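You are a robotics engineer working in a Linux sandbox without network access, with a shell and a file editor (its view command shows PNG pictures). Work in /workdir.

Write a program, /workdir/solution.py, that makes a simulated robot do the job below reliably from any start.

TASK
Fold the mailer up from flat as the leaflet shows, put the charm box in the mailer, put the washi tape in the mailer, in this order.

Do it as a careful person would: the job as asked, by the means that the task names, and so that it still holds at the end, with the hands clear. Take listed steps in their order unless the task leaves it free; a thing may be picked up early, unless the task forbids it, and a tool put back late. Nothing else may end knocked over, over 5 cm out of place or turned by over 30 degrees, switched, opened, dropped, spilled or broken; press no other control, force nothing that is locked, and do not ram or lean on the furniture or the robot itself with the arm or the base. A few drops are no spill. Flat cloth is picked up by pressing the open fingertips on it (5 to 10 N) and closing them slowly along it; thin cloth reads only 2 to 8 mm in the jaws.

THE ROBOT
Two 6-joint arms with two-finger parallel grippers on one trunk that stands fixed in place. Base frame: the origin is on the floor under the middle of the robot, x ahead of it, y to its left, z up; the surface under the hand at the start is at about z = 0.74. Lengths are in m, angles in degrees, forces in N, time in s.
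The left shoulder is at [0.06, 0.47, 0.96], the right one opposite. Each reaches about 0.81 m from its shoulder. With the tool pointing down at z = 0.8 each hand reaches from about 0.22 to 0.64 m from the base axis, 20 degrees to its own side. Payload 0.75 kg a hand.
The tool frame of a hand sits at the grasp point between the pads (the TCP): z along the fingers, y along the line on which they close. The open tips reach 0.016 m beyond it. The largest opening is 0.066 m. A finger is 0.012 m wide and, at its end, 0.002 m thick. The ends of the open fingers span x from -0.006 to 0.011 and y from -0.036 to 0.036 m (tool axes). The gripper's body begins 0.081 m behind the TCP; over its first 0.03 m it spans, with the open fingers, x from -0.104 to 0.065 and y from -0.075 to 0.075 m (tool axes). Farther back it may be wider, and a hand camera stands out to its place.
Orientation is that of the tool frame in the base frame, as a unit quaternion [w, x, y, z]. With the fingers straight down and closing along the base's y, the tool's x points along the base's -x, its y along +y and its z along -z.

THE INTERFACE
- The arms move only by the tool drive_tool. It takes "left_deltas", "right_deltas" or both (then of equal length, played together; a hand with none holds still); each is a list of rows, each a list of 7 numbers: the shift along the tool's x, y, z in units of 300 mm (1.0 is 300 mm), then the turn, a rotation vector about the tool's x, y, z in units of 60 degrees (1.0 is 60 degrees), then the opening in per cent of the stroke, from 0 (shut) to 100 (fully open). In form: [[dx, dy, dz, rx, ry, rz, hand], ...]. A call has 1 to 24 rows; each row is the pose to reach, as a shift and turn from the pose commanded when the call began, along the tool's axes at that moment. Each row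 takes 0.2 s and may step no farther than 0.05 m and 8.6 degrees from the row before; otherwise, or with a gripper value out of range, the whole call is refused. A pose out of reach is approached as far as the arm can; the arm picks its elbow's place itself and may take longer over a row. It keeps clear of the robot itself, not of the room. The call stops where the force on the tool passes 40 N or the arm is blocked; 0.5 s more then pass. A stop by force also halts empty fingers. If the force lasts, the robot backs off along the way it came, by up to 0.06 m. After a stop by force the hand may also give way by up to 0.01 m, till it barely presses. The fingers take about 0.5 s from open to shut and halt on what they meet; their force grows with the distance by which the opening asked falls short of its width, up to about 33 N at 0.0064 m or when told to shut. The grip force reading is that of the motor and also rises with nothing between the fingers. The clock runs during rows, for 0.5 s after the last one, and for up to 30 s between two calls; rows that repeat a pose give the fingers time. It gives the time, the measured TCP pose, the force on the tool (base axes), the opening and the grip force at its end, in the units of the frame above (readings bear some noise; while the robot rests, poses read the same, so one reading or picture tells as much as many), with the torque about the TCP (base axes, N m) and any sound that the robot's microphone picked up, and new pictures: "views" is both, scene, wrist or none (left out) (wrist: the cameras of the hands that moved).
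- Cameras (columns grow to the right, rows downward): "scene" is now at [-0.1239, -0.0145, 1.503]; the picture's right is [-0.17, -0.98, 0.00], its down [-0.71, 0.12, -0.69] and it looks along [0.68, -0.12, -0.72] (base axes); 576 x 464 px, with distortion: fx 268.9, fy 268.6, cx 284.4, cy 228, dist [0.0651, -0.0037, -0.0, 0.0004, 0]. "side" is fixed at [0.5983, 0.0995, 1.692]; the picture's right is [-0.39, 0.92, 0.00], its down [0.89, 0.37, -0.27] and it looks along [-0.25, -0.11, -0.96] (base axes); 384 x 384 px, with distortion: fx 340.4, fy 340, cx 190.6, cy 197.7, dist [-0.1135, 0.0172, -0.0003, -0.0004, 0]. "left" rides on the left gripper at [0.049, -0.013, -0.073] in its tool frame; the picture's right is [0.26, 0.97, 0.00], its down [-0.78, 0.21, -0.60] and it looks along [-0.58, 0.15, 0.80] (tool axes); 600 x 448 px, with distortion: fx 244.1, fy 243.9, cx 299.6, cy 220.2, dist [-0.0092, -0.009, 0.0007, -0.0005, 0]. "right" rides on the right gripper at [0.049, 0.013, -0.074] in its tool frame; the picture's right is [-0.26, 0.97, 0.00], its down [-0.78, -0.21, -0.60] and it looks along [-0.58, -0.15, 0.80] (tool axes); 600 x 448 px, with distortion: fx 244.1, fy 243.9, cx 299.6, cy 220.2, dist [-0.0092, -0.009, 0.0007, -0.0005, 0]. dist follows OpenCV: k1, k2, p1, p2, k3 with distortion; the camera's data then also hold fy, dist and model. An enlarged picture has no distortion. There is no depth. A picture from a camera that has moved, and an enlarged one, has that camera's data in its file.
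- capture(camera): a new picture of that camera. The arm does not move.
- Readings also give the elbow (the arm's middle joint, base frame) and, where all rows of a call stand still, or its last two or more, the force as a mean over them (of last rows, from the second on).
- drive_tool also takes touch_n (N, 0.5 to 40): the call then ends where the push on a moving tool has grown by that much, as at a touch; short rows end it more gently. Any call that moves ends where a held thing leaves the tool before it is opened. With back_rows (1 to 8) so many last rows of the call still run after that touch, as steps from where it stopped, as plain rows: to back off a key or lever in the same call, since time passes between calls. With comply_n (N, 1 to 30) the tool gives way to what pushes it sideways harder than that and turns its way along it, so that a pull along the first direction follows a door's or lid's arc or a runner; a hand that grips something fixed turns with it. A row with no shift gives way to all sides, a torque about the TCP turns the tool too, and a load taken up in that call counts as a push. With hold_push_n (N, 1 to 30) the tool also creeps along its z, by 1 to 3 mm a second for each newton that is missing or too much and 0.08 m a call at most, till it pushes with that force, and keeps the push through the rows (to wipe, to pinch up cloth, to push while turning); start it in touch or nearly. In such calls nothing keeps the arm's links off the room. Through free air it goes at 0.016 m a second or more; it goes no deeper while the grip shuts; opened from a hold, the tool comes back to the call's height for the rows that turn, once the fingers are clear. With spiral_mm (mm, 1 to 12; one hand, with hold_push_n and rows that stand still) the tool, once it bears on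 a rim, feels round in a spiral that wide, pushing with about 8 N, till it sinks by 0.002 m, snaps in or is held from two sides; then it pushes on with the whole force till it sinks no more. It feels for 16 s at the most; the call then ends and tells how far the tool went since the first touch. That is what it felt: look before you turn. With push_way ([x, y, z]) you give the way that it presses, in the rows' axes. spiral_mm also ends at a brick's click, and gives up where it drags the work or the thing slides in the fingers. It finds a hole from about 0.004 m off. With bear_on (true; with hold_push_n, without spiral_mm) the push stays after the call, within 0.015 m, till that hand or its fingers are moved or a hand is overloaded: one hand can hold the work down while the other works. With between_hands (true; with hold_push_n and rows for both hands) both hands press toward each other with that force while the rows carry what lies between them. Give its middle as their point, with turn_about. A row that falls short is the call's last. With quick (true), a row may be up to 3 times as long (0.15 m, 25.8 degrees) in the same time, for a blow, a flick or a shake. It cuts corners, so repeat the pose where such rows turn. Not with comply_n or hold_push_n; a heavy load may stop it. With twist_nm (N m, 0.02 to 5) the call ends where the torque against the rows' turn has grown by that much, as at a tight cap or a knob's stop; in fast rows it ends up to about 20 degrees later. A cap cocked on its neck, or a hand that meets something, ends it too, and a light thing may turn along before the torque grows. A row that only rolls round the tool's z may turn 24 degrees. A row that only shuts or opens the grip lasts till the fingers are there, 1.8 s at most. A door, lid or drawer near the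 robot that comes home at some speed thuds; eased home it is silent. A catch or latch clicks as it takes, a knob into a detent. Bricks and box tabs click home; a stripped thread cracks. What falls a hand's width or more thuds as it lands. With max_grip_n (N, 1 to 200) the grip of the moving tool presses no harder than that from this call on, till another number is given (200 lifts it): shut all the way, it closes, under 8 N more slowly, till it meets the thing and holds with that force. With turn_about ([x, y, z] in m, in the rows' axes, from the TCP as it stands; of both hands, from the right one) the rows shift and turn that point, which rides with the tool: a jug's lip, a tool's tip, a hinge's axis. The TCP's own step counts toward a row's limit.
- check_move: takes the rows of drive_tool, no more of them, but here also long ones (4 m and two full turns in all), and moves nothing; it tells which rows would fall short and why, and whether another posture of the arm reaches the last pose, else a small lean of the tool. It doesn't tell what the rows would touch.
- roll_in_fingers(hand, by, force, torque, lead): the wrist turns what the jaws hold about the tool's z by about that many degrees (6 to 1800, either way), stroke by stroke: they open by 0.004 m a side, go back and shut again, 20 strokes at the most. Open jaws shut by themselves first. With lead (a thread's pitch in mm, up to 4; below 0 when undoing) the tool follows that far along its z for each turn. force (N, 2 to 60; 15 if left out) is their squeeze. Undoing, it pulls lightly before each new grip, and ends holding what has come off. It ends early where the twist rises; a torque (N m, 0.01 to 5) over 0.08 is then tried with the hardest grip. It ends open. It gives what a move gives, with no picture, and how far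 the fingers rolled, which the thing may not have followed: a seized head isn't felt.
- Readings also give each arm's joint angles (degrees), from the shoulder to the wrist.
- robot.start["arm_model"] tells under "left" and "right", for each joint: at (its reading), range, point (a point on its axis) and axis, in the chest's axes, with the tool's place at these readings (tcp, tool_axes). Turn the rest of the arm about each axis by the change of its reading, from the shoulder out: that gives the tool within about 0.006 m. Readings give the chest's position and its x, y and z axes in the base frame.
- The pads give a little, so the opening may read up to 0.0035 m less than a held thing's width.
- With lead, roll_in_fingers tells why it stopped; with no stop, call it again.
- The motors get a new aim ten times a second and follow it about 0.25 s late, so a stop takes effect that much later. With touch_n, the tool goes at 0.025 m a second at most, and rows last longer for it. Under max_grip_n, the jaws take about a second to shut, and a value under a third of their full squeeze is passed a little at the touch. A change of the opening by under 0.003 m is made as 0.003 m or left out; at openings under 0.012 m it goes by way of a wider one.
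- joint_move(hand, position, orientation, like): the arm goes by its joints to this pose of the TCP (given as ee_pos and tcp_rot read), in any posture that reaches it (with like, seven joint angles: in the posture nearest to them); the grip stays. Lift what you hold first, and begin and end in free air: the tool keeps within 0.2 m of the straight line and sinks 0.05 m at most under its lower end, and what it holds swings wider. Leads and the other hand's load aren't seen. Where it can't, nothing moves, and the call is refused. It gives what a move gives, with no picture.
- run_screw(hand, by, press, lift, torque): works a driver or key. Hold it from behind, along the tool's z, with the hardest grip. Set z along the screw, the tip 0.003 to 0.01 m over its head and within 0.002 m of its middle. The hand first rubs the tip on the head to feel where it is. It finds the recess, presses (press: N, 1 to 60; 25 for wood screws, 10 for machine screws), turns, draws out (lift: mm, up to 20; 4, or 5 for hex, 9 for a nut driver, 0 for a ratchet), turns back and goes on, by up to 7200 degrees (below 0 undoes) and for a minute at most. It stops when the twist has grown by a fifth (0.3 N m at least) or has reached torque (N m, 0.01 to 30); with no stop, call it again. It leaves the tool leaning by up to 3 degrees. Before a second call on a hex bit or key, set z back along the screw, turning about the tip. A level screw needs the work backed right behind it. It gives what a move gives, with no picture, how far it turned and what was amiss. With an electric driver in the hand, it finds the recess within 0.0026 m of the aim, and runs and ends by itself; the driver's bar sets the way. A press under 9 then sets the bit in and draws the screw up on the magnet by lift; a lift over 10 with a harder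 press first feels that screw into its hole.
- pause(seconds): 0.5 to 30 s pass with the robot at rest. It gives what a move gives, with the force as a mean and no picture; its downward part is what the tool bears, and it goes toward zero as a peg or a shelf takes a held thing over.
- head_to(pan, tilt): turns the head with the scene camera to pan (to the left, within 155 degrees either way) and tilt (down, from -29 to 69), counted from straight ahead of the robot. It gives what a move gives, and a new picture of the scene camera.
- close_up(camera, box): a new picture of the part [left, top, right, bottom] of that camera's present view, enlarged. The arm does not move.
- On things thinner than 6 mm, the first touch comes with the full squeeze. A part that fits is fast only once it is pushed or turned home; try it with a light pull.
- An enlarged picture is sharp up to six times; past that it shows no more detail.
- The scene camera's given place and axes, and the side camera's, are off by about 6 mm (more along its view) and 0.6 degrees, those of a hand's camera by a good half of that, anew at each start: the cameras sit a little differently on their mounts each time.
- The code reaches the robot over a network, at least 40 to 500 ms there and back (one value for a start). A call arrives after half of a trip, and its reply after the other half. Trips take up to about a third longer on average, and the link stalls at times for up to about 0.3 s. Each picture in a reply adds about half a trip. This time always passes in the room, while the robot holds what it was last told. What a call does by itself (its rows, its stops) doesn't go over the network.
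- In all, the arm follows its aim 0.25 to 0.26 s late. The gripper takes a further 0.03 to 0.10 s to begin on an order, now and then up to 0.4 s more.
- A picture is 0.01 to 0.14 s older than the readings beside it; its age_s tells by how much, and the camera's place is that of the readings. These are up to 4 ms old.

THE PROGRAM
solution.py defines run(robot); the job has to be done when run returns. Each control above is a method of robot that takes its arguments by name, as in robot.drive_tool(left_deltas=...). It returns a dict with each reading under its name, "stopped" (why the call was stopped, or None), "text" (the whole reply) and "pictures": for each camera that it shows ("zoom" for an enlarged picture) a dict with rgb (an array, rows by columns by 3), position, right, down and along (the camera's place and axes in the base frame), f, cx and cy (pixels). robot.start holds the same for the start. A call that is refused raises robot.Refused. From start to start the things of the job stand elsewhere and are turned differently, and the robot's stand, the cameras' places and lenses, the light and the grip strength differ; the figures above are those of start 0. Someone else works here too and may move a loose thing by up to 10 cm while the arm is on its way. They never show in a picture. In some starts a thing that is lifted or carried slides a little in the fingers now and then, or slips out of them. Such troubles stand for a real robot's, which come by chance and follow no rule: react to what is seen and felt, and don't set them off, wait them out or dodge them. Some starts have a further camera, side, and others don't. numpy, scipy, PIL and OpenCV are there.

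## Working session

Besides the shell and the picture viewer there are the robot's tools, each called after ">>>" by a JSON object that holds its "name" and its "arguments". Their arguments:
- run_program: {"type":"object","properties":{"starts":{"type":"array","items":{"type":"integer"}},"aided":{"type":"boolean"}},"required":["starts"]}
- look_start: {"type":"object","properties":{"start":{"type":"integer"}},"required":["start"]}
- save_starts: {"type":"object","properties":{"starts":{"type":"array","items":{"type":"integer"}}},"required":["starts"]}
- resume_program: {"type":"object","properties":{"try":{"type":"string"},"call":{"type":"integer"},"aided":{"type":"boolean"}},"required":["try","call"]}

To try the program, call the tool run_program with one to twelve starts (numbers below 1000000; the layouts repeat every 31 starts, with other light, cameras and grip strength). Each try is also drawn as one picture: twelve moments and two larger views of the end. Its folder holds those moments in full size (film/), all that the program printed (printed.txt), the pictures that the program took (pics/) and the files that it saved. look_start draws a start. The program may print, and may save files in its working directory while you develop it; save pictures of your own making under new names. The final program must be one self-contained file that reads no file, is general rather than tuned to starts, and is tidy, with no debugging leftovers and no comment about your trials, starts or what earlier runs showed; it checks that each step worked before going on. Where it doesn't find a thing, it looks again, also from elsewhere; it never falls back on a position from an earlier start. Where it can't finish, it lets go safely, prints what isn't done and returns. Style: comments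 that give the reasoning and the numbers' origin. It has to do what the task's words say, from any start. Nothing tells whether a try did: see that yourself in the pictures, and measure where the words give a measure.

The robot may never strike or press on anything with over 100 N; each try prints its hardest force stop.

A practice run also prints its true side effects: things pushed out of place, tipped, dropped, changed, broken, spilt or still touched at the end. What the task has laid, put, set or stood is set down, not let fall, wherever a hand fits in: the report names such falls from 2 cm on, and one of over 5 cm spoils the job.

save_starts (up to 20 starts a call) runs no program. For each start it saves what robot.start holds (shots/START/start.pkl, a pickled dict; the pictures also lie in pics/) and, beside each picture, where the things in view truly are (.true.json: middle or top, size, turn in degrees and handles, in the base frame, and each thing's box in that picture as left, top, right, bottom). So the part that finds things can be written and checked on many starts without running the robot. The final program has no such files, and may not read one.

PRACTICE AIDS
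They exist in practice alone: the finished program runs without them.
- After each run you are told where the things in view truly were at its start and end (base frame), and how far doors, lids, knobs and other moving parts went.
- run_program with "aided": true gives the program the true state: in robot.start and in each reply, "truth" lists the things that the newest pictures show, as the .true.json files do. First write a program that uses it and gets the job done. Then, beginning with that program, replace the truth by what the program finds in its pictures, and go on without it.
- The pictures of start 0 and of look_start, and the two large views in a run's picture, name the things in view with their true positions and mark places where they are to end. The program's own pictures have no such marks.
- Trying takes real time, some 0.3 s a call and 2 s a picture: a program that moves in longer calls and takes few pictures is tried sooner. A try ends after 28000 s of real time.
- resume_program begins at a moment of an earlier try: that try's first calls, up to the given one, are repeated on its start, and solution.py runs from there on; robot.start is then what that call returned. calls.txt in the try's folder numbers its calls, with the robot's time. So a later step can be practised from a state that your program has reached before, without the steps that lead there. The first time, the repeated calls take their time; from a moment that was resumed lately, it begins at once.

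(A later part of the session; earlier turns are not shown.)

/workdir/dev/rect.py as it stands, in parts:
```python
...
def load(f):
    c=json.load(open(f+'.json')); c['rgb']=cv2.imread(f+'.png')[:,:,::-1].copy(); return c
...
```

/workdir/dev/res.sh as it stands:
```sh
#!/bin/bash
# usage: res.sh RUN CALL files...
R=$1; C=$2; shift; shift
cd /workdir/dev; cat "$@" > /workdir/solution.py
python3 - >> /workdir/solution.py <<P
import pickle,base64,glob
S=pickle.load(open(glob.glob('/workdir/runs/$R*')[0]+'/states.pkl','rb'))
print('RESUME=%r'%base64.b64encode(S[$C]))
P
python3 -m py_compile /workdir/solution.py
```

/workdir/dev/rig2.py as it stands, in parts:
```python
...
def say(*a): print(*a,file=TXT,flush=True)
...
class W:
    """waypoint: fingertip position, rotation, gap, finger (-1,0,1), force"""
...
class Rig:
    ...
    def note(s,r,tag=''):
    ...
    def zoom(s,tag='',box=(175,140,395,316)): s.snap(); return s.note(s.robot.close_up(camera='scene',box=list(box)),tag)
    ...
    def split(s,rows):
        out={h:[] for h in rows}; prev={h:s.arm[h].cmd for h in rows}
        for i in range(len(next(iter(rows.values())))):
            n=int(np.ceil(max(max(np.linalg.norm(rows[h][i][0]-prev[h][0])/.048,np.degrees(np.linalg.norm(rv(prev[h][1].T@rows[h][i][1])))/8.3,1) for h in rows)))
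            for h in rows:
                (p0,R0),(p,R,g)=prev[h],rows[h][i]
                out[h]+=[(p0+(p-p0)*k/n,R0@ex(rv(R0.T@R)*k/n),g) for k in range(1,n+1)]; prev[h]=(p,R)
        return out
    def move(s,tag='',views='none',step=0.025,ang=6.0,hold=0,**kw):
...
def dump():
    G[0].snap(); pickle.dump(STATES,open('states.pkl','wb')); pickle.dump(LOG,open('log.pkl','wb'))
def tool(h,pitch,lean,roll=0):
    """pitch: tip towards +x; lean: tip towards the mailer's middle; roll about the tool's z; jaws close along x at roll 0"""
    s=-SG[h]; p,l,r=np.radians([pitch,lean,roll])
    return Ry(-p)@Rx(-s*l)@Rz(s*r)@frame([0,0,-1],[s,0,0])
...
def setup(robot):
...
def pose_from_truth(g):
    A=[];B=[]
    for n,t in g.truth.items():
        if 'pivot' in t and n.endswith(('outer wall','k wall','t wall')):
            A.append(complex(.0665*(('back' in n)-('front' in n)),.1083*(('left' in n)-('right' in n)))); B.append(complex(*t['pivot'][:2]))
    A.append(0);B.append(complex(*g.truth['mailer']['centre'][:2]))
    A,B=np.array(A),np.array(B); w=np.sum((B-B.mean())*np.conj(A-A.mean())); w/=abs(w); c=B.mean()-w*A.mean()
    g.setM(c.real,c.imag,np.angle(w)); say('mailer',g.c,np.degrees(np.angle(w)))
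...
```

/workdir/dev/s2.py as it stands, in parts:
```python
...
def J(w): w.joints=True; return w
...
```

```bash
cd /workdir/dev; cat s2.py s3.py s4.py e27.py e28.py
```

```text
cs=lambda a:np.array([np.cos(np.radians(a)),np.sin(np.radians(a))])
def ang(g,n): return g.truth.get('mailer '+n,{}).get('now',np.nan)
cat=lambda *a:{h:sum((x[h] for x in a),[]) for h in a[0]}
L=.0615; FLIP=Rz(np.pi)
def J(w): w.joints=True; return w
def ear1(g,h,side=1,N=5.5,lean=25,top=44):
    o=OTHER[h]; s=-SG[h]; H=holder(g,o,side*.093,0.05)
    def P(a,d=0,z=0,N=0,Fz=0):
        c,n=cs(a); L=.0602+d
        return W([side*.093,s*(.1048+L*c),z+L*n],ty(h,lean,0),.034,s,(0,-s*N*c,-Fz-N*n*.5))
    g.move('above',**{h:[J(P(0,.009,.1))],o:[J(H(.1))]},step=.04)
    g.move('down',**{h:[P(0,.009,.04),P(0,.009,.008),P(0,.009),P(0,.009,Fz=1)],o:[H(.04),H(.011),H(.003),H(.003,14)]},step=.02)
    g.move('push',**{h:[P(0,Fz=1),P(0,N=N+1,Fz=2)],o:[H(.003,14),H(.003,14,0,s*N*.5)]},step=.005)
    A=[x for x in (0,2,4,6,9,12,15,18,21,24,28,32,36,40) if x<top]+[top]
    g.move('lift',**{h:[P(a,N=N*min(1,1.3-a/top)) for a in A],o:[H(.003,14,0,s*N*.5*min(1,1.3-a/top)) for a in A]},step=.01,hold=1)
    g.zoom()
    g.move('rel',**{h:[P(top-10,.012),P(top-10,.012,.02),P(top-10,.012,.08)],o:[H(.003,10),H(.003),H(.1)]},step=.025)
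    look(g)
def spin(side,a,p,R):
    """turn a pose about the long wall's hinge"""
    Q=Ry(-side*np.radians(a)); o=np.array([side*.0665,0,.0015]); return o+Q@(np.array(p)-o),Q@R
def holder(g,h,v,u):
    return lambda z,F=0,Fx=0,Fy=0:W([v,-SG[h]*u,z],ty(h,35,5),0,0,(Fx,Fy,-F))
def crank(g,h,side,H,top=58,e=45,beta=10):
    s=-SG[h]; o=OTHER[h]; R=ty(h,90-e,-10 if side>0 else 20); v=side*.1
    d=np.array([0,s*cs(e)[0],cs(e)[1]]); grip=np.array([v,s*.1048,.0015])+.028*d
    K=lambda u,z:W([v,s*u,z],R,.034,s)
    g.move('pre',**{h:[J(K(.18,.12))],o:[J(H(.1))]},step=.04)
    g.move('under',**{h:[K(.18,.04),K(.18,.007),K(.155,.006),K(.143,.007)],o:[H(.04),H(.012),H(.003),H(.003,12)]},step=.02)
    g.move('pinch',**{h:[W(grip,R,.003,cgap=0)]},step=.008,hold=2); g.zoom()
    def C(a,T=0,gap=.003,cg=0,out=0):
        p,Q=spin(side,a,grip+out*d,R); return W(p,Q,gap,0,(-side*T*cs(a)[1],0,T*cs(a)[0]),cgap=cg)
    g.move('crank',**{h:[C(a,min(a/14,1)*4) for a in (7,14,25,35,45,top)]},ang=5); g.zoom()
    rest=.62*(top-14)
    g.move('back',**{h:[C(rest+3)]},ang=5)
    g.move('open',**{h:[C(rest+3,0,.04,.04),C(rest+3,0,.04,.04),C(rest+3,0,.04,.04,.08)]},step=.02); g.zoom()
    return rest
def unbend(g,h,side,rest):
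    def P(e,z=0,F=0):
        p,_=spin(side,rest,[side*.088,-SG[h]*(.1048+.05*cs(e)[0]),.003+.05*cs(e)[1]],np.eye(3))
        return W(p+[0,0,z],ty(h,10,5),0,0,(0,0,-F))
    g.move('unbend',**{h:[J(P(22,.06))]},step=.04)
    g.move('unbend',**{h:[P(22,.008),P(10),P(-3,0,1.5)]},step=.015); g.zoom()
    g.move('up',**{h:[P(10),P(10,.08)]},step=.025); g.zoom()
def over(g,h,side,H,rest,top=152,u=.04,lean=25,p0=12,gap=.045):
    s=-SG[h]; o=OTHER[h]; fing=side*s
    def P(v,z,T=0,a=0,pitch=0):
        return W([side*(.0665+v),s*u,z+.0015],tool(h,-side*pitch,lean),gap,fing,(-side*T*cs(a)[1],0,T*cs(a)[0]))
    def edge(a,drop,T):
        c=L*cs(a); return P(c[0]-drop*np.tan(np.radians(p0-4))+.0015,c[1]-drop,T,a,p0)
    def face(a,r,T,pitch=0,b=None):
        c=r*cs(a)+.0015*np.array([cs(a)[1],-cs(a)[0]]); return P(*c,T,b or a,pitch)
    g.move('pre',**{h:[J(P(L+.012,.1,pitch=p0)),P(L+.012,.008,pitch=p0)]},step=.03)
    g.move('raise',**{h:[edge(rest,L*cs(rest)[1]-.008,0),edge(40,.019,1.5),edge(55,.018,3),edge(70,.015,3.3),face(88,.05,3.5)],o:[H(.003,14,side*k) for k in (0,1,2,2,2)]},step=.012); g.zoom()
    for A in (((102,4,.05),(112,5.5,.05),(122,6,.05),(135,6,.052)),((145,10,.054),(top,13,.054))):
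        g.move('over',**{h:[face(a,r,T,b=a+8) for a,T,r in A],o:[H(.003,14,side*.5*T*cs(a+8)[1]) for a,T,r in A]},step=.012,hold=2); g.zoom()
    g.move('off',**{h:[face(130,.05,2.5),face(105,.05,1),face(85,.05,0),face(70,.05,0),face(78,.11,0)],o:[H(.003,14,side*1)]+[H(.003,12)]*4},step=.02); g.zoom()
def hup(g,o,H):
    g.move('hup',**{o:[H(.003),H(.1)]},step=.03); look(g)
def wall(g,h,side):
    o=OTHER[h]
    ear1(g,h,side)
    H=holder(g,o,-side*.015,.05)
    rest=crank(g,h,side,H); pose_from_truth(g)
    unbend(g,h,side,rest-1)
    over(g,h,side,H,rest-2)
    hup(g,o,H)
def holder2(g,h,v,u,lean):
    return lambda z,F=0,Fx=0,Fy=0:W([v,-SG[h]*u,z],ty(h,lean,5),0,0,(Fx,Fy,-F))
def hon(g,o,H,F=14):
    g.move('hold',**{o:[J(H(.11)),H(.04),H(.011),H(.003),H(.003,F)]},step=.03)
def tuck(g,h,side,lean=30,z0=.014):
    s=-SG[h]; R=tool(h,0,lean)
    def P(v,u,z,gap,f,F=(0,0,0),cgap=None): return W([side*v,s*u,z],R,gap,f*side*s,F,cgap)
    def E(e,gap,f,d=.038,T=1.5):
        c,n=cs(e); u=.1048+d*c+.0015*n+.0048*np.clip(e/15,-1,1); v=.0665-d*n+.0015*c
        return P(v,u,z0,gap,f,(-side*T*c,-s*T*n,0))
    g.move('pre',**{h:[J(P(.115,.14,.1,STROKE,1)),P(.115,.14,z0,STROKE,1)]},step=.03)
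    g.move('swing',**{h:[E(-30,STROKE,1,T=0),E(0,.055,1),E(25,.045,1),E(50,.045,1),E(75,.045,1),E(95,.045,1),E(115,.045,1)]},step=.015); g.zoom()
    g.move('back',**{h:[E(90,.045,1,T=0),E(55,.045,1,T=0),P(.04,.155,.085,STROKE,1),P(.028,.155,.085,STROKE,-1),P(.028,.155,z0,STROKE,-1)]},step=.025); g.zoom()
    g.move('fold',**{h:[E(70,STROKE,-1,.042,0),E(95,STROKE,-1,.042),E(120,.055,-1,.042),E(140,.04,-1,.042),E(155,.028,-1,.042)]},step=.015); g.zoom()
    g.move('pinch',**{h:[P(.0635,.07,z0,.008,0,cgap=0)]},step=.015,hold=2); g.zoom()
    g.move('open',**{h:[P(.0635,.07,z0,.008,0,cgap=.03),E(140,.04,-1,.042,0),E(115,STROKE,-1,.042,0),E(85,STROKE,-1,.042,0),P(.025,.125,.1,STROKE,-1)]},step=.02); g.zoom()
def chainpt(a,b,c,r):
    """point r along the inner wall's centre plane, and its direction angle"""
    return np.array([.1083,.0015])+.063*cs(a)+.0067*cs(a+b)+r*cs(a+b+c)
def flap(g,h,H,N=4.5,lean=25):
    o=OTHER[h]; s=-SG[h]
    def P(t,d=0,z=0,N=0,Fz=0):
        u,zz=chainpt(t,t,t*.8,.058+d)
        return W([0,s*u,zz-.0015+z],ty(h,lean,0),.034,s,(0,-s*N,-Fz))
    g.move('above',**{h:[J(P(0,.009,.1)),P(0,.009,.04),P(0,.009,.008),P(0,.009),P(0,.009,Fz=1)]},step=.02)
    g.move('push',**{h:[P(0,Fz=1),P(0,N=N,Fz=2)],o:[H(.003,14),H(.003,14,0,s*N*.5)]},step=.005); g.zoom()
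    for A in ((0,.7,1.4,2,3,4,5.5,7),(9,11,13,16,19,22,25,28)):
        g.move('lift',**{h:[P(a,N=N*min(1,1.2-a/28)) for a in A],o:[H(.003,14,0,s*N*.5*min(1,1.2-a/28)) for a in A]},step=.01,hold=1)
        g.zoom()
    g.move('rel',**{h:[P(20,.006),P(14,.015),P(14,.03,.04)],o:[H(.003,14)]*3},step=.025); g.zoom()
def roll(g,h,H):
    o=OTHER[h]; s=-SG[h]
    def P(a,psi,r,lean,gap,T=0):
        d=a+psi; n=cs(d-90); u,z=chainpt(a,psi/2,psi/2,r)+.0015*n
        return W([0,s*u,z],ty(h,lean,0),gap,-s,(0,-s*T*n[0],-T*n[1]))
    T=lambda u,z,lean=40:W([0,s*u,z],ty(h,lean,0),0,-s)
    g.move('under',**{h:[T(.262,.06),T(.262,.01),T(.215,.01)]},step=.02)
    g.move('raise',**{h:[P(a,p,.035,40,0,1.2) for a,p in ((20,20),(35,20),(50,20),(65,20),(80,20),(90,25))]},step=.02); g.zoom()
    for A in (((50,30,.04),(75,25,.05),(95,20,.052)),((120,12,.046),(145,6,.036)),((165,2,.024),)):
        g.move('roll',**{h:[P(90,p,.04,lean,gap,3 if p<90 else 1 if p<100 else 0) for p,lean,gap in A]},step=.012,hold=1); g.zoom()
    K=lambda z,gap,cg:W([0,s*.105,z],ty(h,0,0),gap,0,cgap=cg)
    g.move('pinch',**{h:[K(.023,.01,0)]},step=.01,hold=3); g.zoom()
    g.move('open',**{h:[K(.023,.03,.03),K(.023,.04,.04),K(.1,.04,.04)]},step=.03); g.zoom()
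def run(robot):
    g=setup(robot)
    g.note(robot.head_to(pan=0,tilt=55))
    for h in SG: g.jm(h,[0.40,-0.26*SG[h],.90],tool(h,10,20))
    look(g)
    drag(g,.39,0.02,np.radians(7))
    away(g)
    try:
        wall(g,'left',1)
        away(g); drag(g,.465,0,np.radians(-8)); away(g)
        wall(g,'left',-1)
        for h in ('left','right'):
            o=OTHER[h]; H=holder2(g,o,0,.06,10)
            g.move('park',**{h:[J(W([0,-SG[h]*.2,.13],tool(h,0,30)))]},step=.04)
            hon(g,o,H)
            tuck(g,h,1); tuck(g,h,-1)
            hup(g,o,H)
        for h in ('left','right'):
            o=OTHER[h]; H=holder2(g,o,0,.045,14)
            g.move('park',**{h:[J(W([0,-SG[h]*.24,.13],ty(h,25,0)))]},step=.04)
            hon(g,o,H)
            flap(g,h,H); roll(g,h,H)
            hup(g,o,H)
    finally: dump()
def run(robot):
    g=setup(robot); h='left'; o='right'; s=1; H=holder2(g,o,0,.045,14)
    def P(a,psi,r,lean,gap,T=0):
        d=a+psi; n=cs(d-90); u,z=chainpt(a,min(psi*.85,97),psi-min(psi*.85,97),r)+.0015*n
        return W([0,s*u,z],ty(h,lean,0),gap,-s,(0,-s*T*n[0],-T*n[1]))
    try:
        g.move('roll',**{h:[P(90,100,.049,18,.06,1)]},step=.012); g.zoom()
        g.move('hup',**{o:[H(.003),H(.09),J(W([0,-s*.2,.13],ty(o,20,0)))]},step=.03); g.zoom()
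        for p,lean,gap in ((120,10,.054),(140,0,.043),(155,-6,.032)):
            g.move('roll',**{h:[P(90,p,.05,lean,gap)]},step=.012,hold=1); g.zoom()
        K=lambda z,gap,cg,lean,u=.105:W([0,s*u,z],ty(h,lean,0),gap,0,cgap=cg)
        g.move('pinch',**{h:[K(.017,.01,0,-6,.099)]},step=.01,hold=2); g.zoom()
        g.move('pinch',**{h:[K(.017,.01,0,0,.103)]},step=.01,hold=2); g.zoom()
        g.move('pinch',**{h:[K(.017,.01,0,4)]},step=.01,hold=2); g.zoom()
        g.move('pinch',**{h:[K(.014,.01,0,-4)]},step=.01,hold=2); g.zoom()
        g.move('open',**{h:[K(.016,.012,.013,0)]},hold=2); g.zoom()
        g.move('open',**{h:[K(.016,.03,.03,0),K(.016,.04,.04,0),K(.1,.04,.04,0)]},step=.03); g.zoom()
    finally: dump()
```

```bash
cd /workdir; ls runs/038_start2 runs/038_start2/pics | head -60; tail -32 runs/038_start2/log.txt | cut -c1-220; cat dev/mont.py dev/rect.py dev/pnp.py dev/cal1.py dev/cal2.py dev/dry.py dev/d1.py
```

```text
runs/038_start2:
calls.txt
film
film.png
log.pkl
log.txt
pics
printed.txt
solution.py
states.pkl

runs/038_start2/pics:
193_zoom.json
193_zoom.png
195_zoom.json
195_zoom.png
197_zoom.json
197_zoom.png
199_zoom.json
199_zoom.png
201_zoom.json
201_zoom.png
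203_zoom.json
203_zoom.png
205_zoom.json
205_zoom.png
208_zoom.json
208_zoom.png
210_zoom.json
210_zoom.png
212_zoom.json
212_zoom.png
214_zoom.json
214_zoom.png
216_zoom.json
216_zoom.png
#159 roll l t=300.6 tip=[ 2 56 59] err=[2 3 1] rot=0.3 F=[-5.7, 5.8, 4.1] gap=60.4/0 q1=44 q4=56 
   #160  truth [0.455, 0.005, 0.741] -95.0 0 FW=83 LFE=97 LIW=17 LOW=91 LWT=81 RFE=94
#161 hup r t=304.6 tip=[  -1 -200  127] err=[-1  0 -3] rot=0.2 F=[5.8, 3.1, -1.8] gap=0.0/22 q1=20 q4=49 
   #162  truth [0.455, 0.005, 0.741] -95.0 0 FW=84 LFE=97 LIW=17 LOW=91 LWT=82 RFE=94
#163 roll l t=306.6 tip=[ 3 56 44] err=[ 3 -1  4] rot=0.7 F=[-5.6, 5.8, 3.6] gap=54.3/1 q1=47 q4=61 
   #164  truth [0.455, 0.006, 0.741] -94.0 0 FW=84 LFE=95 LIW=32 LOW=91 LWT=84 RFE=94
#165 roll l t=309.3 tip=[ 1 66 30] err=[ 1 -3  3] rot=0.7 F=[-3.1, 2.9, 2.3] gap=41.8/2 q1=52 q4=70 
   #166  truth [0.455, 0.004, 0.741] -94.0 0 FW=86 LFE=90 LIW=41 LOW=88 LWT=96 RFE=93
#167 roll l t=311.1 tip=[ 2 76 23] err=[ 2 -3  4] rot=0.4 F=[-6.5, 6.6, 3.0] gap=31.9/1 q1=55 q4=76 
   #168  truth [0.455, 0.003, 0.741] -94.0 0 FW=86 LFE=90 LIW=54 LOW=89 LWT=98 RFE=93
#169 pinch l t=313.2 tip=[ 2 94 24] err=[ 2 -5  7] rot=1.1 F=[7.6, -7.5, 1.7] gap=8.7/29 q1=55 q4=75 
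   #170  truth [0.456, -0.005, 0.741] -94.0 0 FW=85 LFE=90 LIW=111 LOW=90 LWT=69 RFE=93 ROW=1
#171 pinch l t=315.3 tip=[ 1 97 23] err=[ 1 -6  6] rot=1.0 F=[6.4, -7.5, 1.7] gap=8.4/29 q1=51 q4=67 
   #172  truth [0.455, -0.001, 0.743] -94.0 1 FW=85 LBE=1 LFE=90 LIW=112 LOW=90 LWT=68 RFE=93
#173 pinch l t=317.4 tip=[  1 100  23] err=[ 1 -5  6] rot=1.0 F=[6.1, -6.7, 1.3] gap=8.4/29 q1=49 q4=63 
   #174  truth [0.454, 0.0, 0.75] -94.0 4 FW=85 LBE=4 LFE=90 LIW=112 LOW=90 LWT=68 RFE=93
#175 pinch l t=319.7 tip=[  3 103  23] err=[ 3 -2  9] rot=0.9 F=[-7.5, 6.7, 8.1] gap=8.4/29 q1=52 q4=72 
   #176  truth [0.458, 0.004, 0.741] -94.0 0 FW=85 LBE=1 LFE=90 LIW=108 LOW=90 LWT=72 RFE=93
#177 open l t=321.7 tip=[ -1 104  15] err=[-1 -1 -1] rot=0.3 F=[7.7, -6.9, -2.4] gap=12.5/0 q1=51 q4=67 
   #178  truth [0.458, 0.005, 0.741] -94.0 0 FW=85 LBE=1 LFE=90 LIW=104 LOW=90 LWT=75 RFE=93
#179 open l t=324.4 tip=[ -1 104  98] err=[-1 -1 -2] rot=0.2 F=[-0.8, 0.4, -3.1] gap=39.5/0 q1=44 q4=77 
   #180  truth [0.458, 0.005, 0.741] -94.0 0 FW=85 LBE=1 LFE=90 LIW=104 LOW=90 LWT=75 RFE=93
import sys
from PIL import Image, ImageDraw
# usage: mont.py out cols scale files...
out,cols,sc=sys.argv[1],int(sys.argv[2]),float(sys.argv[3]); fs=sys.argv[4:]
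ims=[Image.open(f).convert('RGB') for f in fs]
w=int(max(i.width for i in ims)*sc); h=int(max(i.height for i in ims)*sc)
W=Image.new('RGB',(w*cols,h*((len(ims)+cols-1)//cols)))
for k,(i,f) in enumerate(zip(ims,fs)):
    i=i.resize((int(i.width*sc),int(i.height*sc)),Image.LANCZOS)
    ImageDraw.Draw(i).text((3,3),f.split('/')[-1],fill=(255,255,0))
    W.paste(i,((k%cols)*w,(k//cols)*h))
W.save(out)
import json,numpy as np,cv2,sys
def load(f):
    c=json.load(open(f+'.json')); c['rgb']=cv2.imread(f+'.png')[:,:,::-1].copy(); return c
def proj(c,P):
    d=np.asarray(P,float)-np.array(c['position']); z=d@np.array(c['along']); x=d@np.array(c['right'])/z; y=d@np.array(c['down'])/z
    if c.get('dist') is not None:
        k1,k2,p1,p2,k3=c['dist']; r=x*x+y*y; k=1+k1*r+k2*r*r+k3*r**3
        x,y=x*k+2*p1*x*y+p2*(r+2*x*x),y*k+p1*(r+2*y*y)+2*p2*x*y
    return np.stack([c['cx']+c['f']*x,c['cy']+c.get('fy',c['f'])*y],-1)
if __name__=='__main__':
    c=load('/workdir/runs/002_start2/pics/008_zoom')
    s=0.0003
    U,V=np.meshgrid(np.arange(-.27,.27,s),np.arange(.15,-.15,-s))
    a=np.radians(-91.4); u=np.array([np.cos(a),np.sin(a),0]); v=np.cross([0,0,1],u)
    P=np.array([.482,-.019,.743])+U[...,None]*u+V[...,None]*v
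    m=proj(c,P).astype(np.float32)
    im=cv2.remap(c['rgb'],m[...,0],m[...,1],cv2.INTER_CUBIC)
    im=np.clip(im*2.0,0,255).astype(np.uint8)
    cv2.imwrite('/workdir/pics/m1.png',im[:,:,::-1])
import json,numpy as np,cv2,sys,pickle
from scipy.optimize import least_squares
from scipy.spatial import cKDTree
from scipy.spatial.transform import Rotation as Rot
from rect import load,proj
np.set_printoptions(precision=4,suppress=True,linewidth=200)
Q=np.array([(0,.128),(.104,.128),(.105,.1265),(.1405,.124),(.165,.111),(.165,.072),(.163,.070),(.108,.0695),(.108,.067),(.1697,.067),(.1697,.0635),(.236,.061),(.236,0)])
OUT=np.vstack([Q,Q[::-1]*[1,-1],Q*[-1,-1],Q[::-1]*[-1,1]])
def dens(P,s=0.0003):
    o=[]
    for a,b in zip(P,np.roll(P,-1,0)):
        n=int(np.linalg.norm(b-a)/s)
        if n: o.append(a+(b-a)*np.arange(n)[:,None]/n)
    return np.vstack(o)
SL=np.array([(.0985,.021),(.103,.021),(.103,.049),(.0985,.049)])
PTS=np.vstack([dens(OUT)]+[dens(SL*[a,b]) for a in(1,-1) for b in(1,-1)])
TREE=cKDTree(PTS)
def rays(c,px):
    K=np.array([[c['f'],0,c['cx']],[0,c.get('fy',c['f']),c['cy']],[0,0,1]])
    n=cv2.undistortPoints(np.asarray(px,float).reshape(-1,1,2),K,np.array(c.get('dist',[0]*5),float)).reshape(-1,2)
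    return np.c_[n,np.ones(len(n))]
def edges(c):
    im=cv2.GaussianBlur(c['rgb'].astype(np.float32),(0,0),0.8); r,g,b=im.transpose(2,0,1)
    t=(g+b-2*r)/(r+g+b+20)
    teal=(t>0.15); tab=(t<-0.03)&(r+g+b>150)
    cs,_=cv2.findContours(teal.astype(np.uint8),cv2.RETR_LIST,cv2.CHAIN_APPROX_NONE)
    p=np.vstack([x[:,0] for x in cs if len(x)>20])
    near=cv2.dilate(tab.astype(np.uint8),np.ones((7,7)))>0
    return p[near[p[:,1],p[:,0]]]
def fit(c,ctr,yaw):
    e=edges(c); d=rays(c,e); R0=np.array([c['right'],c['down'],c['along']]).T; p0=np.array(c['position'])
    M=Rot.from_euler('z',yaw,degrees=True).as_matrix()
    def res(x):
        R=Rot.from_rotvec(x[3:]).as_matrix()@R0; p=p0+x[:3]; D=d@R.T
        t=(0.743-p[2])/np.minimum(D[:,2],-.02); P=(p+D*t[:,None]-ctr)@M
        return np.r_[TREE.query(P[:,:2])[0]/t*c['f'],x[:3]/.01,x[3:]/.05]
    x=np.zeros(6)
    for s in(20,8,3,1): x=least_squares(res,x,loss='cauchy',f_scale=s,x_scale=.01).x
    r=res(x)[:-6]
    return x,np.median(r),(r<2).sum()
if __name__=='__main__':
    L=pickle.load(open(sys.argv[1]+'/log.pkl','rb'))
    for tag,cmd,r in L:
        for k,c in r.get('pictures',{}).items():
            if k in('left','right'):
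                x,m,n=fit(c,np.array([.482,-.019,.743]),-91.4)
                tcp=np.array(r[k+'_ee_pos']); R=Rot.from_rotvec(x[3:]).as_matrix()
                t=c['position']+x[:3]+R@(tcp-c['position'])
                print(tag,k,tcp,r[k+'_joint angles'],'tcp err',np.round((t-tcp)*1000,1),'rot',np.round(np.degrees(x[3:]),1),round(m,2),n)
from pnp import *
from kin import *
out={}
for st in(2,3,7):
    L=pickle.load(open(f'../runs/004_start{st}/log.pkl','rb'))
    A=[];B=[]
    for tag,cmd,r in L:
        for t in r.get('truth',[]):
            if 'pivot' in t: 
                n=t['name']; su=1 if 'right' in n else -1 if 'left' in n else 0; sv=1 if 'back' in n else -1 if 'front' in n else 0
                uv={'ear':(.1348,.0967),'outer wall':(.14,0),'inner wall':(.2092,0),'top':(.1748,0),'k wall':(0,.0981),'t wall':(0,.0981)}
                for k in uv:
                    if n.endswith(k): A.append(complex(uv[k][0]*su,uv[k][1]*sv)); B.append(complex(*t['centre'][:2]))
            if t['name']=='mailer': yaw0=t['yaw']
    A,i=np.unique(A,return_index=True); B=np.array(B)[i]
    w=np.sum((B-B.mean())*np.conj(A-A.mean())); w/=abs(w); c=B.mean()-w*A.mean(); yaw=np.degrees(np.angle(w)); print(st,c,yaw,yaw0)
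    rec=[]; prev=None
    for tag,cmd,r in L:
        for k,p in r.get('pictures',{}).items():
            if k in SG and tag=='cal':
                x,m,n=fit(p,np.array([c.real,c.imag,.743]),yaw)
                R0=np.array([p['right'],p['down'],p['along']]).T
                rec.append(dict(h=k,x=x,m=m,n=n,cp=p['position'],cR=R0,p=np.array(r[k+'_ee_pos']),R=q2R(r[k+'_tcp_rot']),q=jr(r,k),cmd=cmd[k],F=r[k+'_force']))
    out[st]=rec
pickle.dump(out,open('cal1.pkl','wb'))
from kin import *
from scipy.optimize import least_squares
out=pickle.load(open('cal1.pkl','rb'))
for st in out:
  for h in SG:
    rec=[r for r in out[st] if r['h']==h and r['m']<.8 and r['n']>400]
    for r in rec:
        r['q']=ik(h,r['p'],r['R'],r['q'])[0]
        r['tp']=r['cp']+r['x'][:3]; r['tR']=ex(r['x'][3:])@r['cR']
        r['mp']=r['R'].T@(r['cp']-r['p']); r['mR']=r['R'].T@r['cR']
    def res(x):
        o=[]
        for r in rec:
            p,R=fk(h,r['q']+x[:6])
            cp=p+R@(r['mp']+x[6:9]); cR=R@ex(x[9:12])@r['mR']
            o.append(np.r_[(cp-r['tp'])*1000,np.degrees(rv(cR@r['tR'].T))*2])
        return np.r_[np.ravel(o),x[6:9]/.003,x[9:]/.006]
    x=least_squares(res,np.zeros(12),loss='soft_l1',f_scale=2).x
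    R=res(x)[:-6].reshape(-1,6)/[1,1,1,2,2,2]
    print(st,h,len(rec),'off',np.round(np.degrees(x[:6]),1),'cam',np.round(x[6:9]*1000,1),np.round(np.degrees(x[9:]),1),'rms',np.round(R.std(0),1))
    if st==2:
      for r in rec:
        Rt=r['tR']@(ex(x[9:12])@r['mR']).T; pt=r['tp']-Rt@(r['mp']+x[6:9])
        q=ik(h,pt,Rt,r['q'])[0]; qc=ik(h,*r['cmd'],r['q'])[0]
        print('   q',np.round(np.degrees(r['q'])),'true-read',np.round(np.degrees(q-r['q']),1),'read-cmd',np.round(np.degrees(r['q']-qc),1))
# dry run: joint ranges per step
import sys,os
os.chdir('/tmp')
src=''.join(open('/workdir/dev/'+f).read() for f in sys.argv[1].split(','))
exec(src)
import pickle as pk
class Fake:
    def __init__(s): s.start=pk.load(open('/workdir/shots/2/start.pkl','rb'))
def dry(x,y,yaw,fn,show=True):
    g=Rig(Fake()); g.setM(x,y,np.radians(yaw)); out=[]
    for h in SG:
        a=g.arm[h]; a.q=ik(h,np.array([.4,-.26*SG[h],.9]),tool(h,10,20))[0]; a.cmd=fk(h,a.q)
    g.zoom=lambda *a,**k:None; globals()['look']=lambda *a,**k:None
    class R:
        def drive_tool(s,**k): return {'text':'','stopped':None,'left_gripper_force':0,'right_gripper_force':0}
    g.robot=R(); mv=g.move
    def move(tag='',**k):
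        TRACE.clear(); mv(tag,**k)
        for h in SG:
            Q=np.degrees([c for hh,c,p,R in TRACE if hh==h])
            if len(Q): out.append((tag,h,Q.min(0),Q.max(0)))
    g.move=move; fn(g)
    agg={}
    for tag,h,lo,hi in out:
        k=(tag,h[0]); agg[k]=(np.minimum(agg[k][0],lo),np.maximum(agg[k][1],hi)) if k in agg else (lo,hi)
    return agg
def brief(agg):
    o=[]
    for h in 'lr':
        A=[(k[0],v) for k,v in agg.items() if k[1]==h]
        if not A: continue
        w=lambda f:max(A,key=lambda kv:f(kv[1]))
        a=w(lambda v:v[1][1]); b=w(lambda v:max(-v[0][3],v[1][3])); c=w(lambda v:-v[0][4]); d=w(lambda v:max(-v[0][5],v[1][5]))
        o.append(f"{h}: q1<{a[1][1][1]:.0f}({a[0]}) |q3|<{max(-b[1][0][3],b[1][1][3]):.0f}({b[0]}) q4>{c[1][0][4]:.0f}({c[0]}) |q5|<{max(-d[1][0][5],d[1][1][5]):.0f}")
    return ' | '.join(o)
exec(open('/workdir/dev/'+sys.argv[2]).read())
H=lambda g,o,side:holder(g,o,-side*.015,.05)
for pose in ((.40,.02,7),(.43,.02,7),(.43,.02,15),(.46,.02,7),(.46,.0,-7)):
    print(pose)
    for name,fn in (('earB',lambda g:ear1(g,'left',1)),('crankB',lambda g:crank(g,'left',1,H(g,'right',1))),('overB',lambda g:over(g,'left',1,H(g,'right',1),22)),
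      ('earF',lambda g:ear1(g,'left',-1)),('crankF',lambda g:crank(g,'left',-1,H(g,'right',-1))),('overF',lambda g:over(g,'left',-1,H(g,'right',-1),22)),
      ('tuckL',lambda g:(tuck(g,'left',1),tuck(g,'left',-1))),('tuckR',lambda g:(tuck(g,'right',1),tuck(g,'right',-1)))):
        print('  ',name,brief(dry(*pose,fn)))
```

View /workdir/start0/pics/000_scene.png

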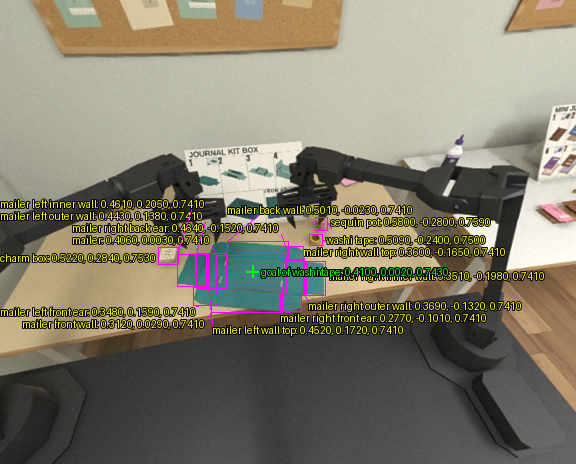

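```bash
cd /workdir; python3 dev/mont.py pics/m.png 3 0.75 runs/038_start2/pics/{203,205,208,212,214,216}_zoom.png; python3 - <<'E'
import pickle
L=pickle.load(open('/workdir/runs/038_start2/log.pkl','rb'))
print(L[-1][2].keys())
for t,c,r in L[-14:]:
    if t in('pinch','open'): print(t,r['text'][:100].replace('\n','|'),'...',r['text'][-200:].replace('\n','|'))
print(L[-1][2]['truth'])
E
cat runs/038_start2/printed.txt | tail
```

```text
dict_keys(['stopped', 'text', '2.63 times; it has an f, cx and cy of its own', 'truth', 'pictures'])
pinch t: 313.2|left_ee_pos: [0.4654, 0.1078, 0.7829]|left_tcp_rot: [-0.026, 0.023, 0.999, 0.036]|left_forc ... .221]|left joints allow a turn about the tool's z of: [210.0, -130.0]|chest position: [0.0001, 0.0001, 0.96]|chest axes: [[1.0, 0.0, 0.0], [0.0, 1.0, 0.0], [0.0, 0.0, 1.0]]|head pan, tilt: [0.0, 54.9]
pinch t: 315.3|left_ee_pos: [0.4653, 0.1121, 0.7832]|left_tcp_rot: [-0.025, 0.02, 0.999, -0.016]|left_forc ... .221]|left joints allow a turn about the tool's z of: [210.0, -140.0]|chest position: [0.0001, 0.0001, 0.96]|chest axes: [[1.0, 0.0, 0.0], [0.0, 1.0, 0.0], [0.0, 0.0, 1.0]]|head pan, tilt: [0.0, 54.9]
pinch t: 317.4|left_ee_pos: [0.4657, 0.1155, 0.7834]|left_tcp_rot: [-0.026, 0.022, 0.998, -0.052]|left_for ... |left joints allow a turn about the tool's z of: [200.0, -140.0]|chest position: [-0.0, 0.0001, 0.96]|chest axes: [[1.0, 0.0, 0.0001], [0.0, 1.0, 0.0], [-0.0001, 0.0, 1.0]]|head pan, tilt: [0.0, 54.9]
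pinch t: 319.7|left_ee_pos: [0.4672, 0.1168, 0.7826]|left_tcp_rot: [-0.028, 0.017, 0.999, 0.018]|left_forc ... |left joints allow a turn about the tool's z of: [210.0, -130.0]|chest position: [-0.0, 0.0001, 0.96]|chest axes: [[1.0, 0.0, 0.0002], [0.0, 1.0, 0.0], [-0.0002, 0.0, 1.0]]|head pan, tilt: [0.0, 54.9]
open t: 321.7|left_ee_pos: [0.4633, 0.119, 0.7754]|left_tcp_rot: [-0.033, 0.016, 0.999, -0.011]|left_forc ... 2221]|left joints allow a turn about the tool's z of: [210.0, -140.0]|chest position: [0.0001, 0.0001, 0.96]|chest axes: [[1.0, 0.0, 0.0], [0.0, 1.0, 0.0], [0.0, 0.0, 1.0]]|head pan, tilt: [0.0, 54.9]
open t: 324.4|left_ee_pos: [0.4634, 0.118, 0.8586]|left_tcp_rot: [-0.034, 0.025, 0.999, -0.014]|left_forc ... 2221]|left joints allow a turn about the tool's z of: [210.0, -140.0]|chest position: [0.0001, 0.0001, 0.96]|chest axes: [[1.0, 0.0, 0.0], [0.0, 1.0, 0.0], [0.0, 0.0, 1.0]]|head pan, tilt: [0.0, 54.9]
[{'name': 'mailer', 'centre': [0.458, 0.005, 0.741], 'size': [0.216, 0.133, 0.003], 'yaw': -94.0, 'tilt': 0, 'foot_top_z': [0.74, 0.743]}, {'name': 'charm box', 'centre': [0.616, 0.357, 0.753], 'size': [0.05, 0.05, 0.026], 'yaw': 58.0, 'tilt': 0, 'foot_top_z': [0.74, 0.766]}, {'name': 'mailer inside', 'top': [0.462, 0.005, 0.743], 'size': [0.172, 0.106], 'yaw': -94.0}, {'name': 'washi tape', 'centre': [0.471, -0.331, 0.75], 'size': [0.044, 0.044, 0.02], 'yaw': 118.0, 'tilt': 0, 'foot_top_z': [0.74, 0.76]}, {'name': 'mailer left wall top', 'centre': [0.465, 0.11, 0.805], 'moves': 'turns', 'axis': [1.0, -0.06, 0.0], 'pivot': [0.465, 0.113, 0.805], 'now': 75.1, 'shut_open': [90.0, 0.0]}, {'name': 'mailer left inner wall', 'centre': [0.465, 0.106, 0.775], 'handles': [[0.465, 0.106, 0.752]], 'moves': 'turns', 'axis': [1.0, -0.06, 0.0], 'pivot': [0.465, 0.107,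 0.806], 'now': 104.1, 'shut_open': [90.0, 0.0]}, {'name': 'mailer left outer wall', 'centre': [0.465, 0.113, 0.773], 'moves': 'turns', 'axis': [1.0, -0.06, 0.0], 'pivot': [0.465, 0.113, 0.741], 'now': 89.7, 'shut_open': [90.0, 0.0]}, {'name': 'mailer left front ear', 'centre': [0.426, 0.112, 0.774], 'handles': [[0.451, 0.111, 0.772]], 'moves': 'turns', 'axis': [0.08, -0.01, -1.0], 'pivot': [0.396, 0.114, 0.774], 'now': 89.6, 'shut_open': [90.0, 0.0]}, {'name': 'mailer right inner wall', 'centre': [0.445, -0.204, 0.742], 'handles': [[0.443, -0.227, 0.742]], 'moves': 'turns', 'axis': [-1.0, 0.06, 0.0], 'pivot': [0.447, -0.173, 0.742], 'now': -0.1, 'shut_open': [90.0, 0.0]}, {'name': 'mailer right wall top', 'centre': [0.447, -0.17, 0.742], 'moves': 'turns', 'axis': [-1.0, 0.06, 0.0], 'pivot': [0.447, -0.166, 0.742], 'now': 0.1, 'shut_open': [90.0, 0.0]}, {'name': 'mailer front wall', 'centre': [0.389, 0.009, 0.773], 'moves': 'turns', 'axis': [0.06, 1.0, 0.0], 'pivot': [0.392, 0.009, 0.741], 'now': 85.2, 'shut_open': [90.0, 0.0]}, {'name': 'mailer right front ear', 'centre': [0.412, -0.096, 0.774], 'handles': [[0.437, -0.096, 0.772]], 'moves': 'turns', 'axis': [-0.08, 0.01, 1.0], 'pivot': [0.382, -0.095, 0.774], 'now': 92.6, 'shut_open': [90.0, 0.0]}, {'name': 'mailer left back ear', 'centre': [0.564, 0.133, 0.742], 'handles': [[0.561, 0.158, 0.743]], 'moves': 'turns', 'axis': [1.0, -0.06, 0.0], 'pivot': [0.564, 0.103, 0.742], 'now': 1.3, 'shut_open': [90.0, 0.0]}, {'name': 'mailer right outer wall', 'centre': [0.449, -0.135, 0.742], 'moves': 'turns', 'axis': [-1.0, 0.06, 0.0], 'pivot': [0.451, -0.103, 0.741], 'now': 0.1, 'shut_open': [90.0, 0.0]}, {'name': 'mailer back wall', 'centre': [0.556, -0.001, 0.742], 'moves': 'turns', 'axis': [-0.06, -1.0, 0.0], 'pivot': [0.525,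 0.001, 0.741], 'now': 0.0, 'shut_open': [90.0, 0.0]}, {'name': 'mailer right back ear', 'centre': [0.546, -0.136, 0.742], 'handles': [[0.541, -0.16, 0.742]], 'moves': 'turns', 'axis': [-1.0, 0.06, 0.0], 'pivot': [0.55, -0.106, 0.742], 'now': 0.6, 'shut_open': [90.0, 0.0]}]
```

View /workdir/pics/m.png

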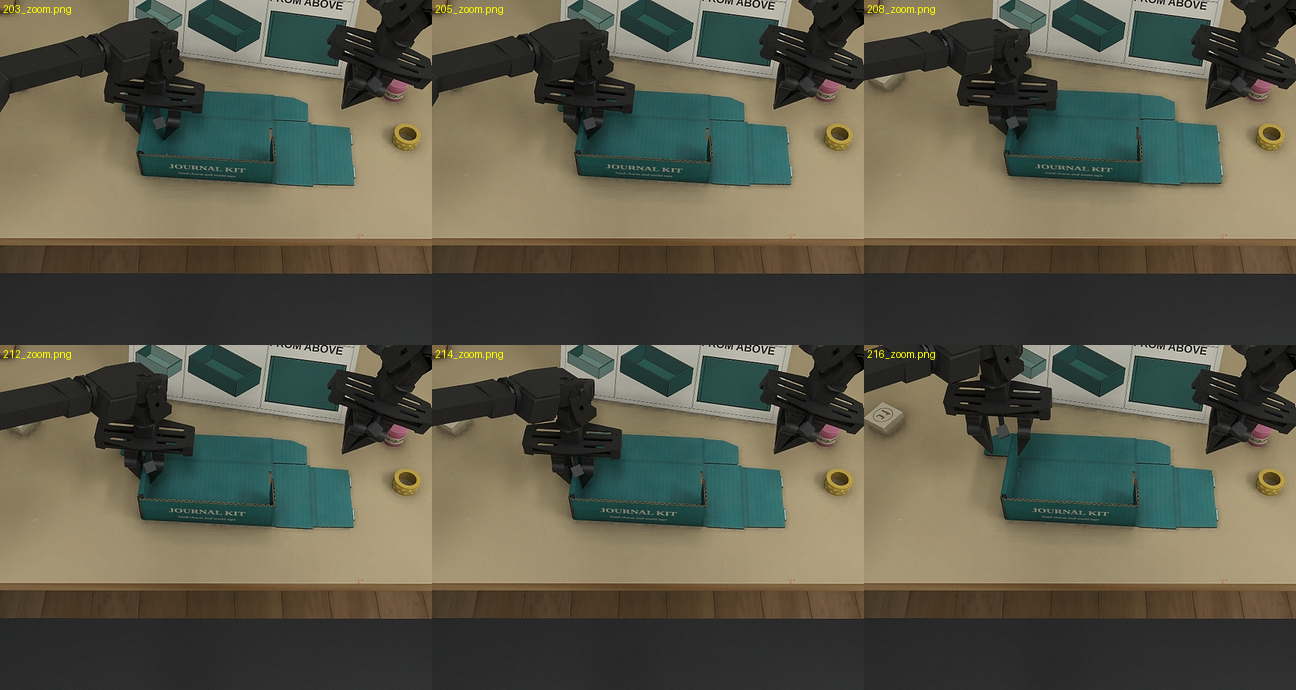

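```bash
cd /workdir; python3 - <<'E'
import pickle,glob
K={}
for f in sorted(glob.glob('/workdir/runs/03[5-8]*/log.pkl')):
    L=pickle.load(open(f,'rb'))
    for i,(t,c,r) in enumerate(L):
        for k in r: 
            K.setdefault(k,[]).append((f[14:17],i,t))
        for l in r['text'].split('\n'):
            K.setdefault('L:'+''.join(ch for ch in l.split(':')[0] if not ch.isdigit())[:50],[]).append((f[14:17],i,t,l[:150]))
for k,v in K.items():
    if len(v)<60: print(k,len(v),v[0])
E
tail -30 runs/038_start2/calls.txt | cut -c1-250
```

```text
left_mean force 22 ('035', 9, 'pinch')
right_mean force 22 ('035', 9, 'pinch')
L:left_mean force 22 ('035', 9, 'pinch', 'left_mean force: [-6.81, 7.38, 4.79]')
L:right_mean force 22 ('035', 9, 'pinch', 'right_mean force: [0.25, -0.26, 18.51]')
stopped in row 3 (left hand) 2 ('036', 23, 'roll')
L:stopped in row  (left hand) 2 ('036', 23, 'roll', 'stopped in row 3 (left hand): the held thing left the tool; the commanded pose is now the measured one')
arm_model 1 ('037', 0, 'start')
151 285.7 s close_up
152 288.2 s drive_tool
153 288.6 s close_up
154 291.7 s drive_tool
155 295.2 s drive_tool
156 295.6 s close_up
157 298.6 s drive_tool
158 299.0 s close_up
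159 300.6 s drive_tool
160 300.9 s close_up
161 304.6 s drive_tool
162 305.0 s close_up
163 306.6 s drive_tool
164 307.0 s close_up
165 309.3 s drive_tool
166 309.6 s close_up
167 311.1 s drive_tool
168 311.5 s close_up
169 313.2 s drive_tool
170 313.6 s close_up
171 315.3 s drive_tool
172 315.7 s close_up
173 317.4 s drive_tool
174 317.8 s close_up
175 319.7 s drive_tool
176 320.1 s close_up
177 321.7 s drive_tool
178 322.1 s close_up
179 324.4 s drive_tool
180 324.8 s close_up
```

```bash
cd /workdir/dev; cat > e29.py <<'E'
def run(robot):
    g=setup(robot); h='left'; s=1
    pose_from_truth(g)
    def T(z,F=0,u=.1045,v=0): return W([v,s*u,z],tool(h,0,5),0,0,(0,0,-F))
    try:
        r=g.move('above',**{h:[J(T(.1)),T(.075)]},step=.02); g.zoom()
        for F in (2,5,10):
            r=g.move('press',**{h:[T(.066,F)]},step=.004,hold=2); g.zoom(); say([k for k in r if 'left' not in k and 'right' not in k])
        r=g.move('up',**{h:[T(.1)]},step=.02); g.zoom()
        g.note(robot.close_up(camera='scene',box=[215,180,285,260]))
        g.note(robot.capture(camera='left'))
    finally: dump()
E
./res.sh 038 180 kin.py rig2.py s2.py s3.py s4.py e29.py
```

```text
(no output)
```

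>>> {"name": "resume_program", "arguments": {"try": "038_start2", "call": 180, "aided": true}}

```text
start 2: the program ran to its end; ended at 340 s after 12 calls; force stops 0; side effects: none; picture: runs/039_start2/film.png
truly, at the start (base frame, m): mailer middle [0.482, -0.019, 0.741], turned -91.0 degrees; charm box middle [0.616, 0.357, 0.753], turned 58.0 degrees; mailer inside top [0.486, -0.019, 0.743], turned -91.0 degrees; washi tape middle [0.471, -0.331, 0.75], turned 118.0 degrees; mailer right front ear middle [0.382, -0.151, 0.741], turned to 0.0 degrees (shut 90.0, open 0.0); mailer right outer wall middle [0.479, -0.159, 0.741], turned to 0.0 degrees (shut 90.0, open 0.0); mailer right wall top middle [0.478, -0.193, 0.741], turned to 0.0 degrees (shut 90.0, open 0.0); mailer front wall middle [0.384, -0.016, 0.741], turned to 0.0 degrees (shut 90.0, open 0.0); mailer right inner wall middle [0.477, -0.228, 0.741], turned to 0.0 degrees (shut 90.0, open 0.0); mailer right back ear middle [0.576, -0.156, 0.741], turned to 0.0 degrees (shut 90.0, open 0.0); sequin pot middle [0.58, -0.33, 0.759], turned -90.0 degrees; mailer left front ear middle [0.389, 0.119, 0.741], turned to 0.0 degrees (shut 90.0, open 0.0); mailer back wall middle [0.581, -0.021, 0.741], turned to 0.0 degrees (shut 90.0, open 0.0)
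truly, at the end (base frame, m): mailer middle [0.458, 0.007, 0.742], turned -94.0 degrees; charm box middle [0.616, 0.357, 0.753], turned 58.0 degrees; mailer inside top [0.462, 0.007, 0.743], turned -94.0 degrees; washi tape middle [0.471, -0.331, 0.75], turned 118.0 degrees; mailer left wall top middle [0.464, 0.112, 0.805], turned to 82.9 degrees (shut 90.0, open 0.0); mailer left inner wall middle [0.464, 0.108, 0.774], turned to 96.4 degrees (shut 90.0, open 0.0); mailer left outer wall middle [0.465, 0.115, 0.773], turned to 89.6 degrees (shut 90.0, open 0.0); mailer left front ear middle [0.427, 0.114, 0.773], turned to 89.6 degrees (shut 90.0, open 0.0); mailer right inner wall middle [0.444, -0.202, 0.742], turned to -0.1 degrees (shut 90.0, open 0.0); mailer right wall top middle [0.446, -0.168, 0.742], turned to 0.1 degrees (shut 90.0, open 0.0); mailer front wall middle [0.39, 0.011, 0.773], turned to 87.9 degrees (shut 90.0, open 0.0); mailer right front ear middle [0.413, -0.094, 0.773], turned to 92.6 degrees (shut 90.0, open 0.0); mailer left back ear middle [0.563, 0.135, 0.742], turned to 1.3 degrees (shut 90.0, open 0.0); mailer right outer wall middle [0.449, -0.133, 0.742], turned to -0.0 degrees (shut 90.0, open 0.0); mailer back wall middle [0.556, 0.001, 0.742], turned to 0.0 degrees (shut 90.0, open 0.0); mailer right back ear middle [0.546, -0.134, 0.742], turned to 0.5 degrees (shut 90.0, open 0.0)
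truly, parts that move: mailer right front ear turns from 90 (shut) to 0 (open) degrees: 0 at the start, 0 to 93.7 on the way, 92.6 at the end; mailer right outer wall turns from 90 (shut) to 0 (open) degrees: 0 at the start, 0 to 0.7 on the way, -0 at the end; mailer right wall top turns from 90 (shut) to 0 (open) degrees: 0 at the start, 0 to 0.2 on the way, 0.1 at the end; mailer front wall turns from 90 (shut) to 0 (open) degrees: 0 at the start, 0 to 87.9 on the way, 87.9 at the end; mailer right inner wall turns from 90 (shut) to 0 (open) degrees: 0 at the start, -0.1 to 0 on the way, -0.1 at the end; mailer right back ear turns from 90 (shut) to 0 (open) degrees: 0 at the start, 0 to 0.6 on the way, 0.5 at the end; mailer left front ear turns from 90 (shut) to 0 (open) degrees: 0 at the start, 0 to 96.7 on the way, 89.6 at the end; mailer back wall turns from 90 (shut) to 0 (open) degrees: 0 at the start, 0 to 0 on the way, 0 at the end
```

```bash
cd /workdir; cat runs/039_start2/log.txt | cut -c1-220; ls runs/039_start2/pics; python3 dev/mont.py pics/m.png 3 0.75 runs/039_start2/pics/*.png
```

```text
mailer [0.4582 0.005  0.74  ] -3.63540650245486
#181 above l t=329.3 tip=[ -1 103  75] err=[-1 -2  0] rot=0.3 F=[1.4, -1.1, 2.1] gap=0.0/23 q1=44 q4=69 
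   #182  truth [0.458, 0.005, 0.741] -94.0 0 FW=85 LBE=1 LFE=90 LIW=104 LOW=90 LWT=75 RFE=93
    heard: click, click
#183 press l t=331.7 tip=[ -3 104  65] err=[-3 -1 -1] rot=0.5 F=[-3.5, 2.8, 5.5] gap=0.0/23 q1=44 q4=68 
   #184  truth [0.458, 0.005, 0.741] -94.0 0 FW=88 LBE=1 LFE=90 LIW=98 LOW=90 LWT=81 RFE=93
['stopped', 'text', 't', 'chest position', 'chest axes', 'head pan, tilt', 'heard', 'truth', 'pictures']
#185 press l t=333.9 tip=[ -3 104  65] err=[-3 -1 -1] rot=0.7 F=[-5.5, 4.2, 10.0] gap=0.0/23 q1=44 q4=68 
   #186  truth [0.458, 0.005, 0.741] -94.0 0 FW=88 LBE=1 LFE=90 LIW=98 LOW=90 LWT=81 RFE=93
['stopped', 'text', 't', 'chest position', 'chest axes', 'head pan, tilt', 'truth', 'pictures']
#187 press l t=336.1 tip=[ -3 104  65] err=[-3 -1 -1] rot=0.7 F=[-2.6, 1.0, 15.4] gap=0.0/23 q1=44 q4=68 
   #188  truth [0.458, 0.005, 0.741] -94.0 0 FW=88 LBE=1 LFE=90 LIW=97 LOW=90 LWT=83 RFE=93
['stopped', 'text', 't', 'chest position', 'chest axes', 'head pan, tilt', 'truth', 'pictures']
#189 up l t=338.2 tip=[  1 102 102] err=[ 1 -2  2] rot=0.3 F=[-0.3, -0.1, -3.4] gap=0.0/23 q1=42 q4=74 
   #190  truth [0.458, 0.007, 0.742] -94.0 0 FW=88 LBE=1 LFE=90 LIW=96 LOW=90 LWT=83 RFE=93
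   #191  truth [0.458, 0.007, 0.742] -94.0 0 FW=88 LBE=1 LFE=90 LIW=96 LOW=90 LWT=83 RFE=93
   #192  truth [0.458, 0.007, 0.742] -94.0 0 FW=88 LBE=1 LFE=90 LIW=96 LOW=90 LWT=83 RFE=93
218_zoom.json
218_zoom.png
220_zoom.json
220_zoom.png
222_zoom.json
222_zoom.png
225_zoom.json
225_zoom.png
227_zoom.json
227_zoom.png
229_zoom.json
229_zoom.png
230_zoom.json
230_zoom.png
231_left.json
231_left.png
```

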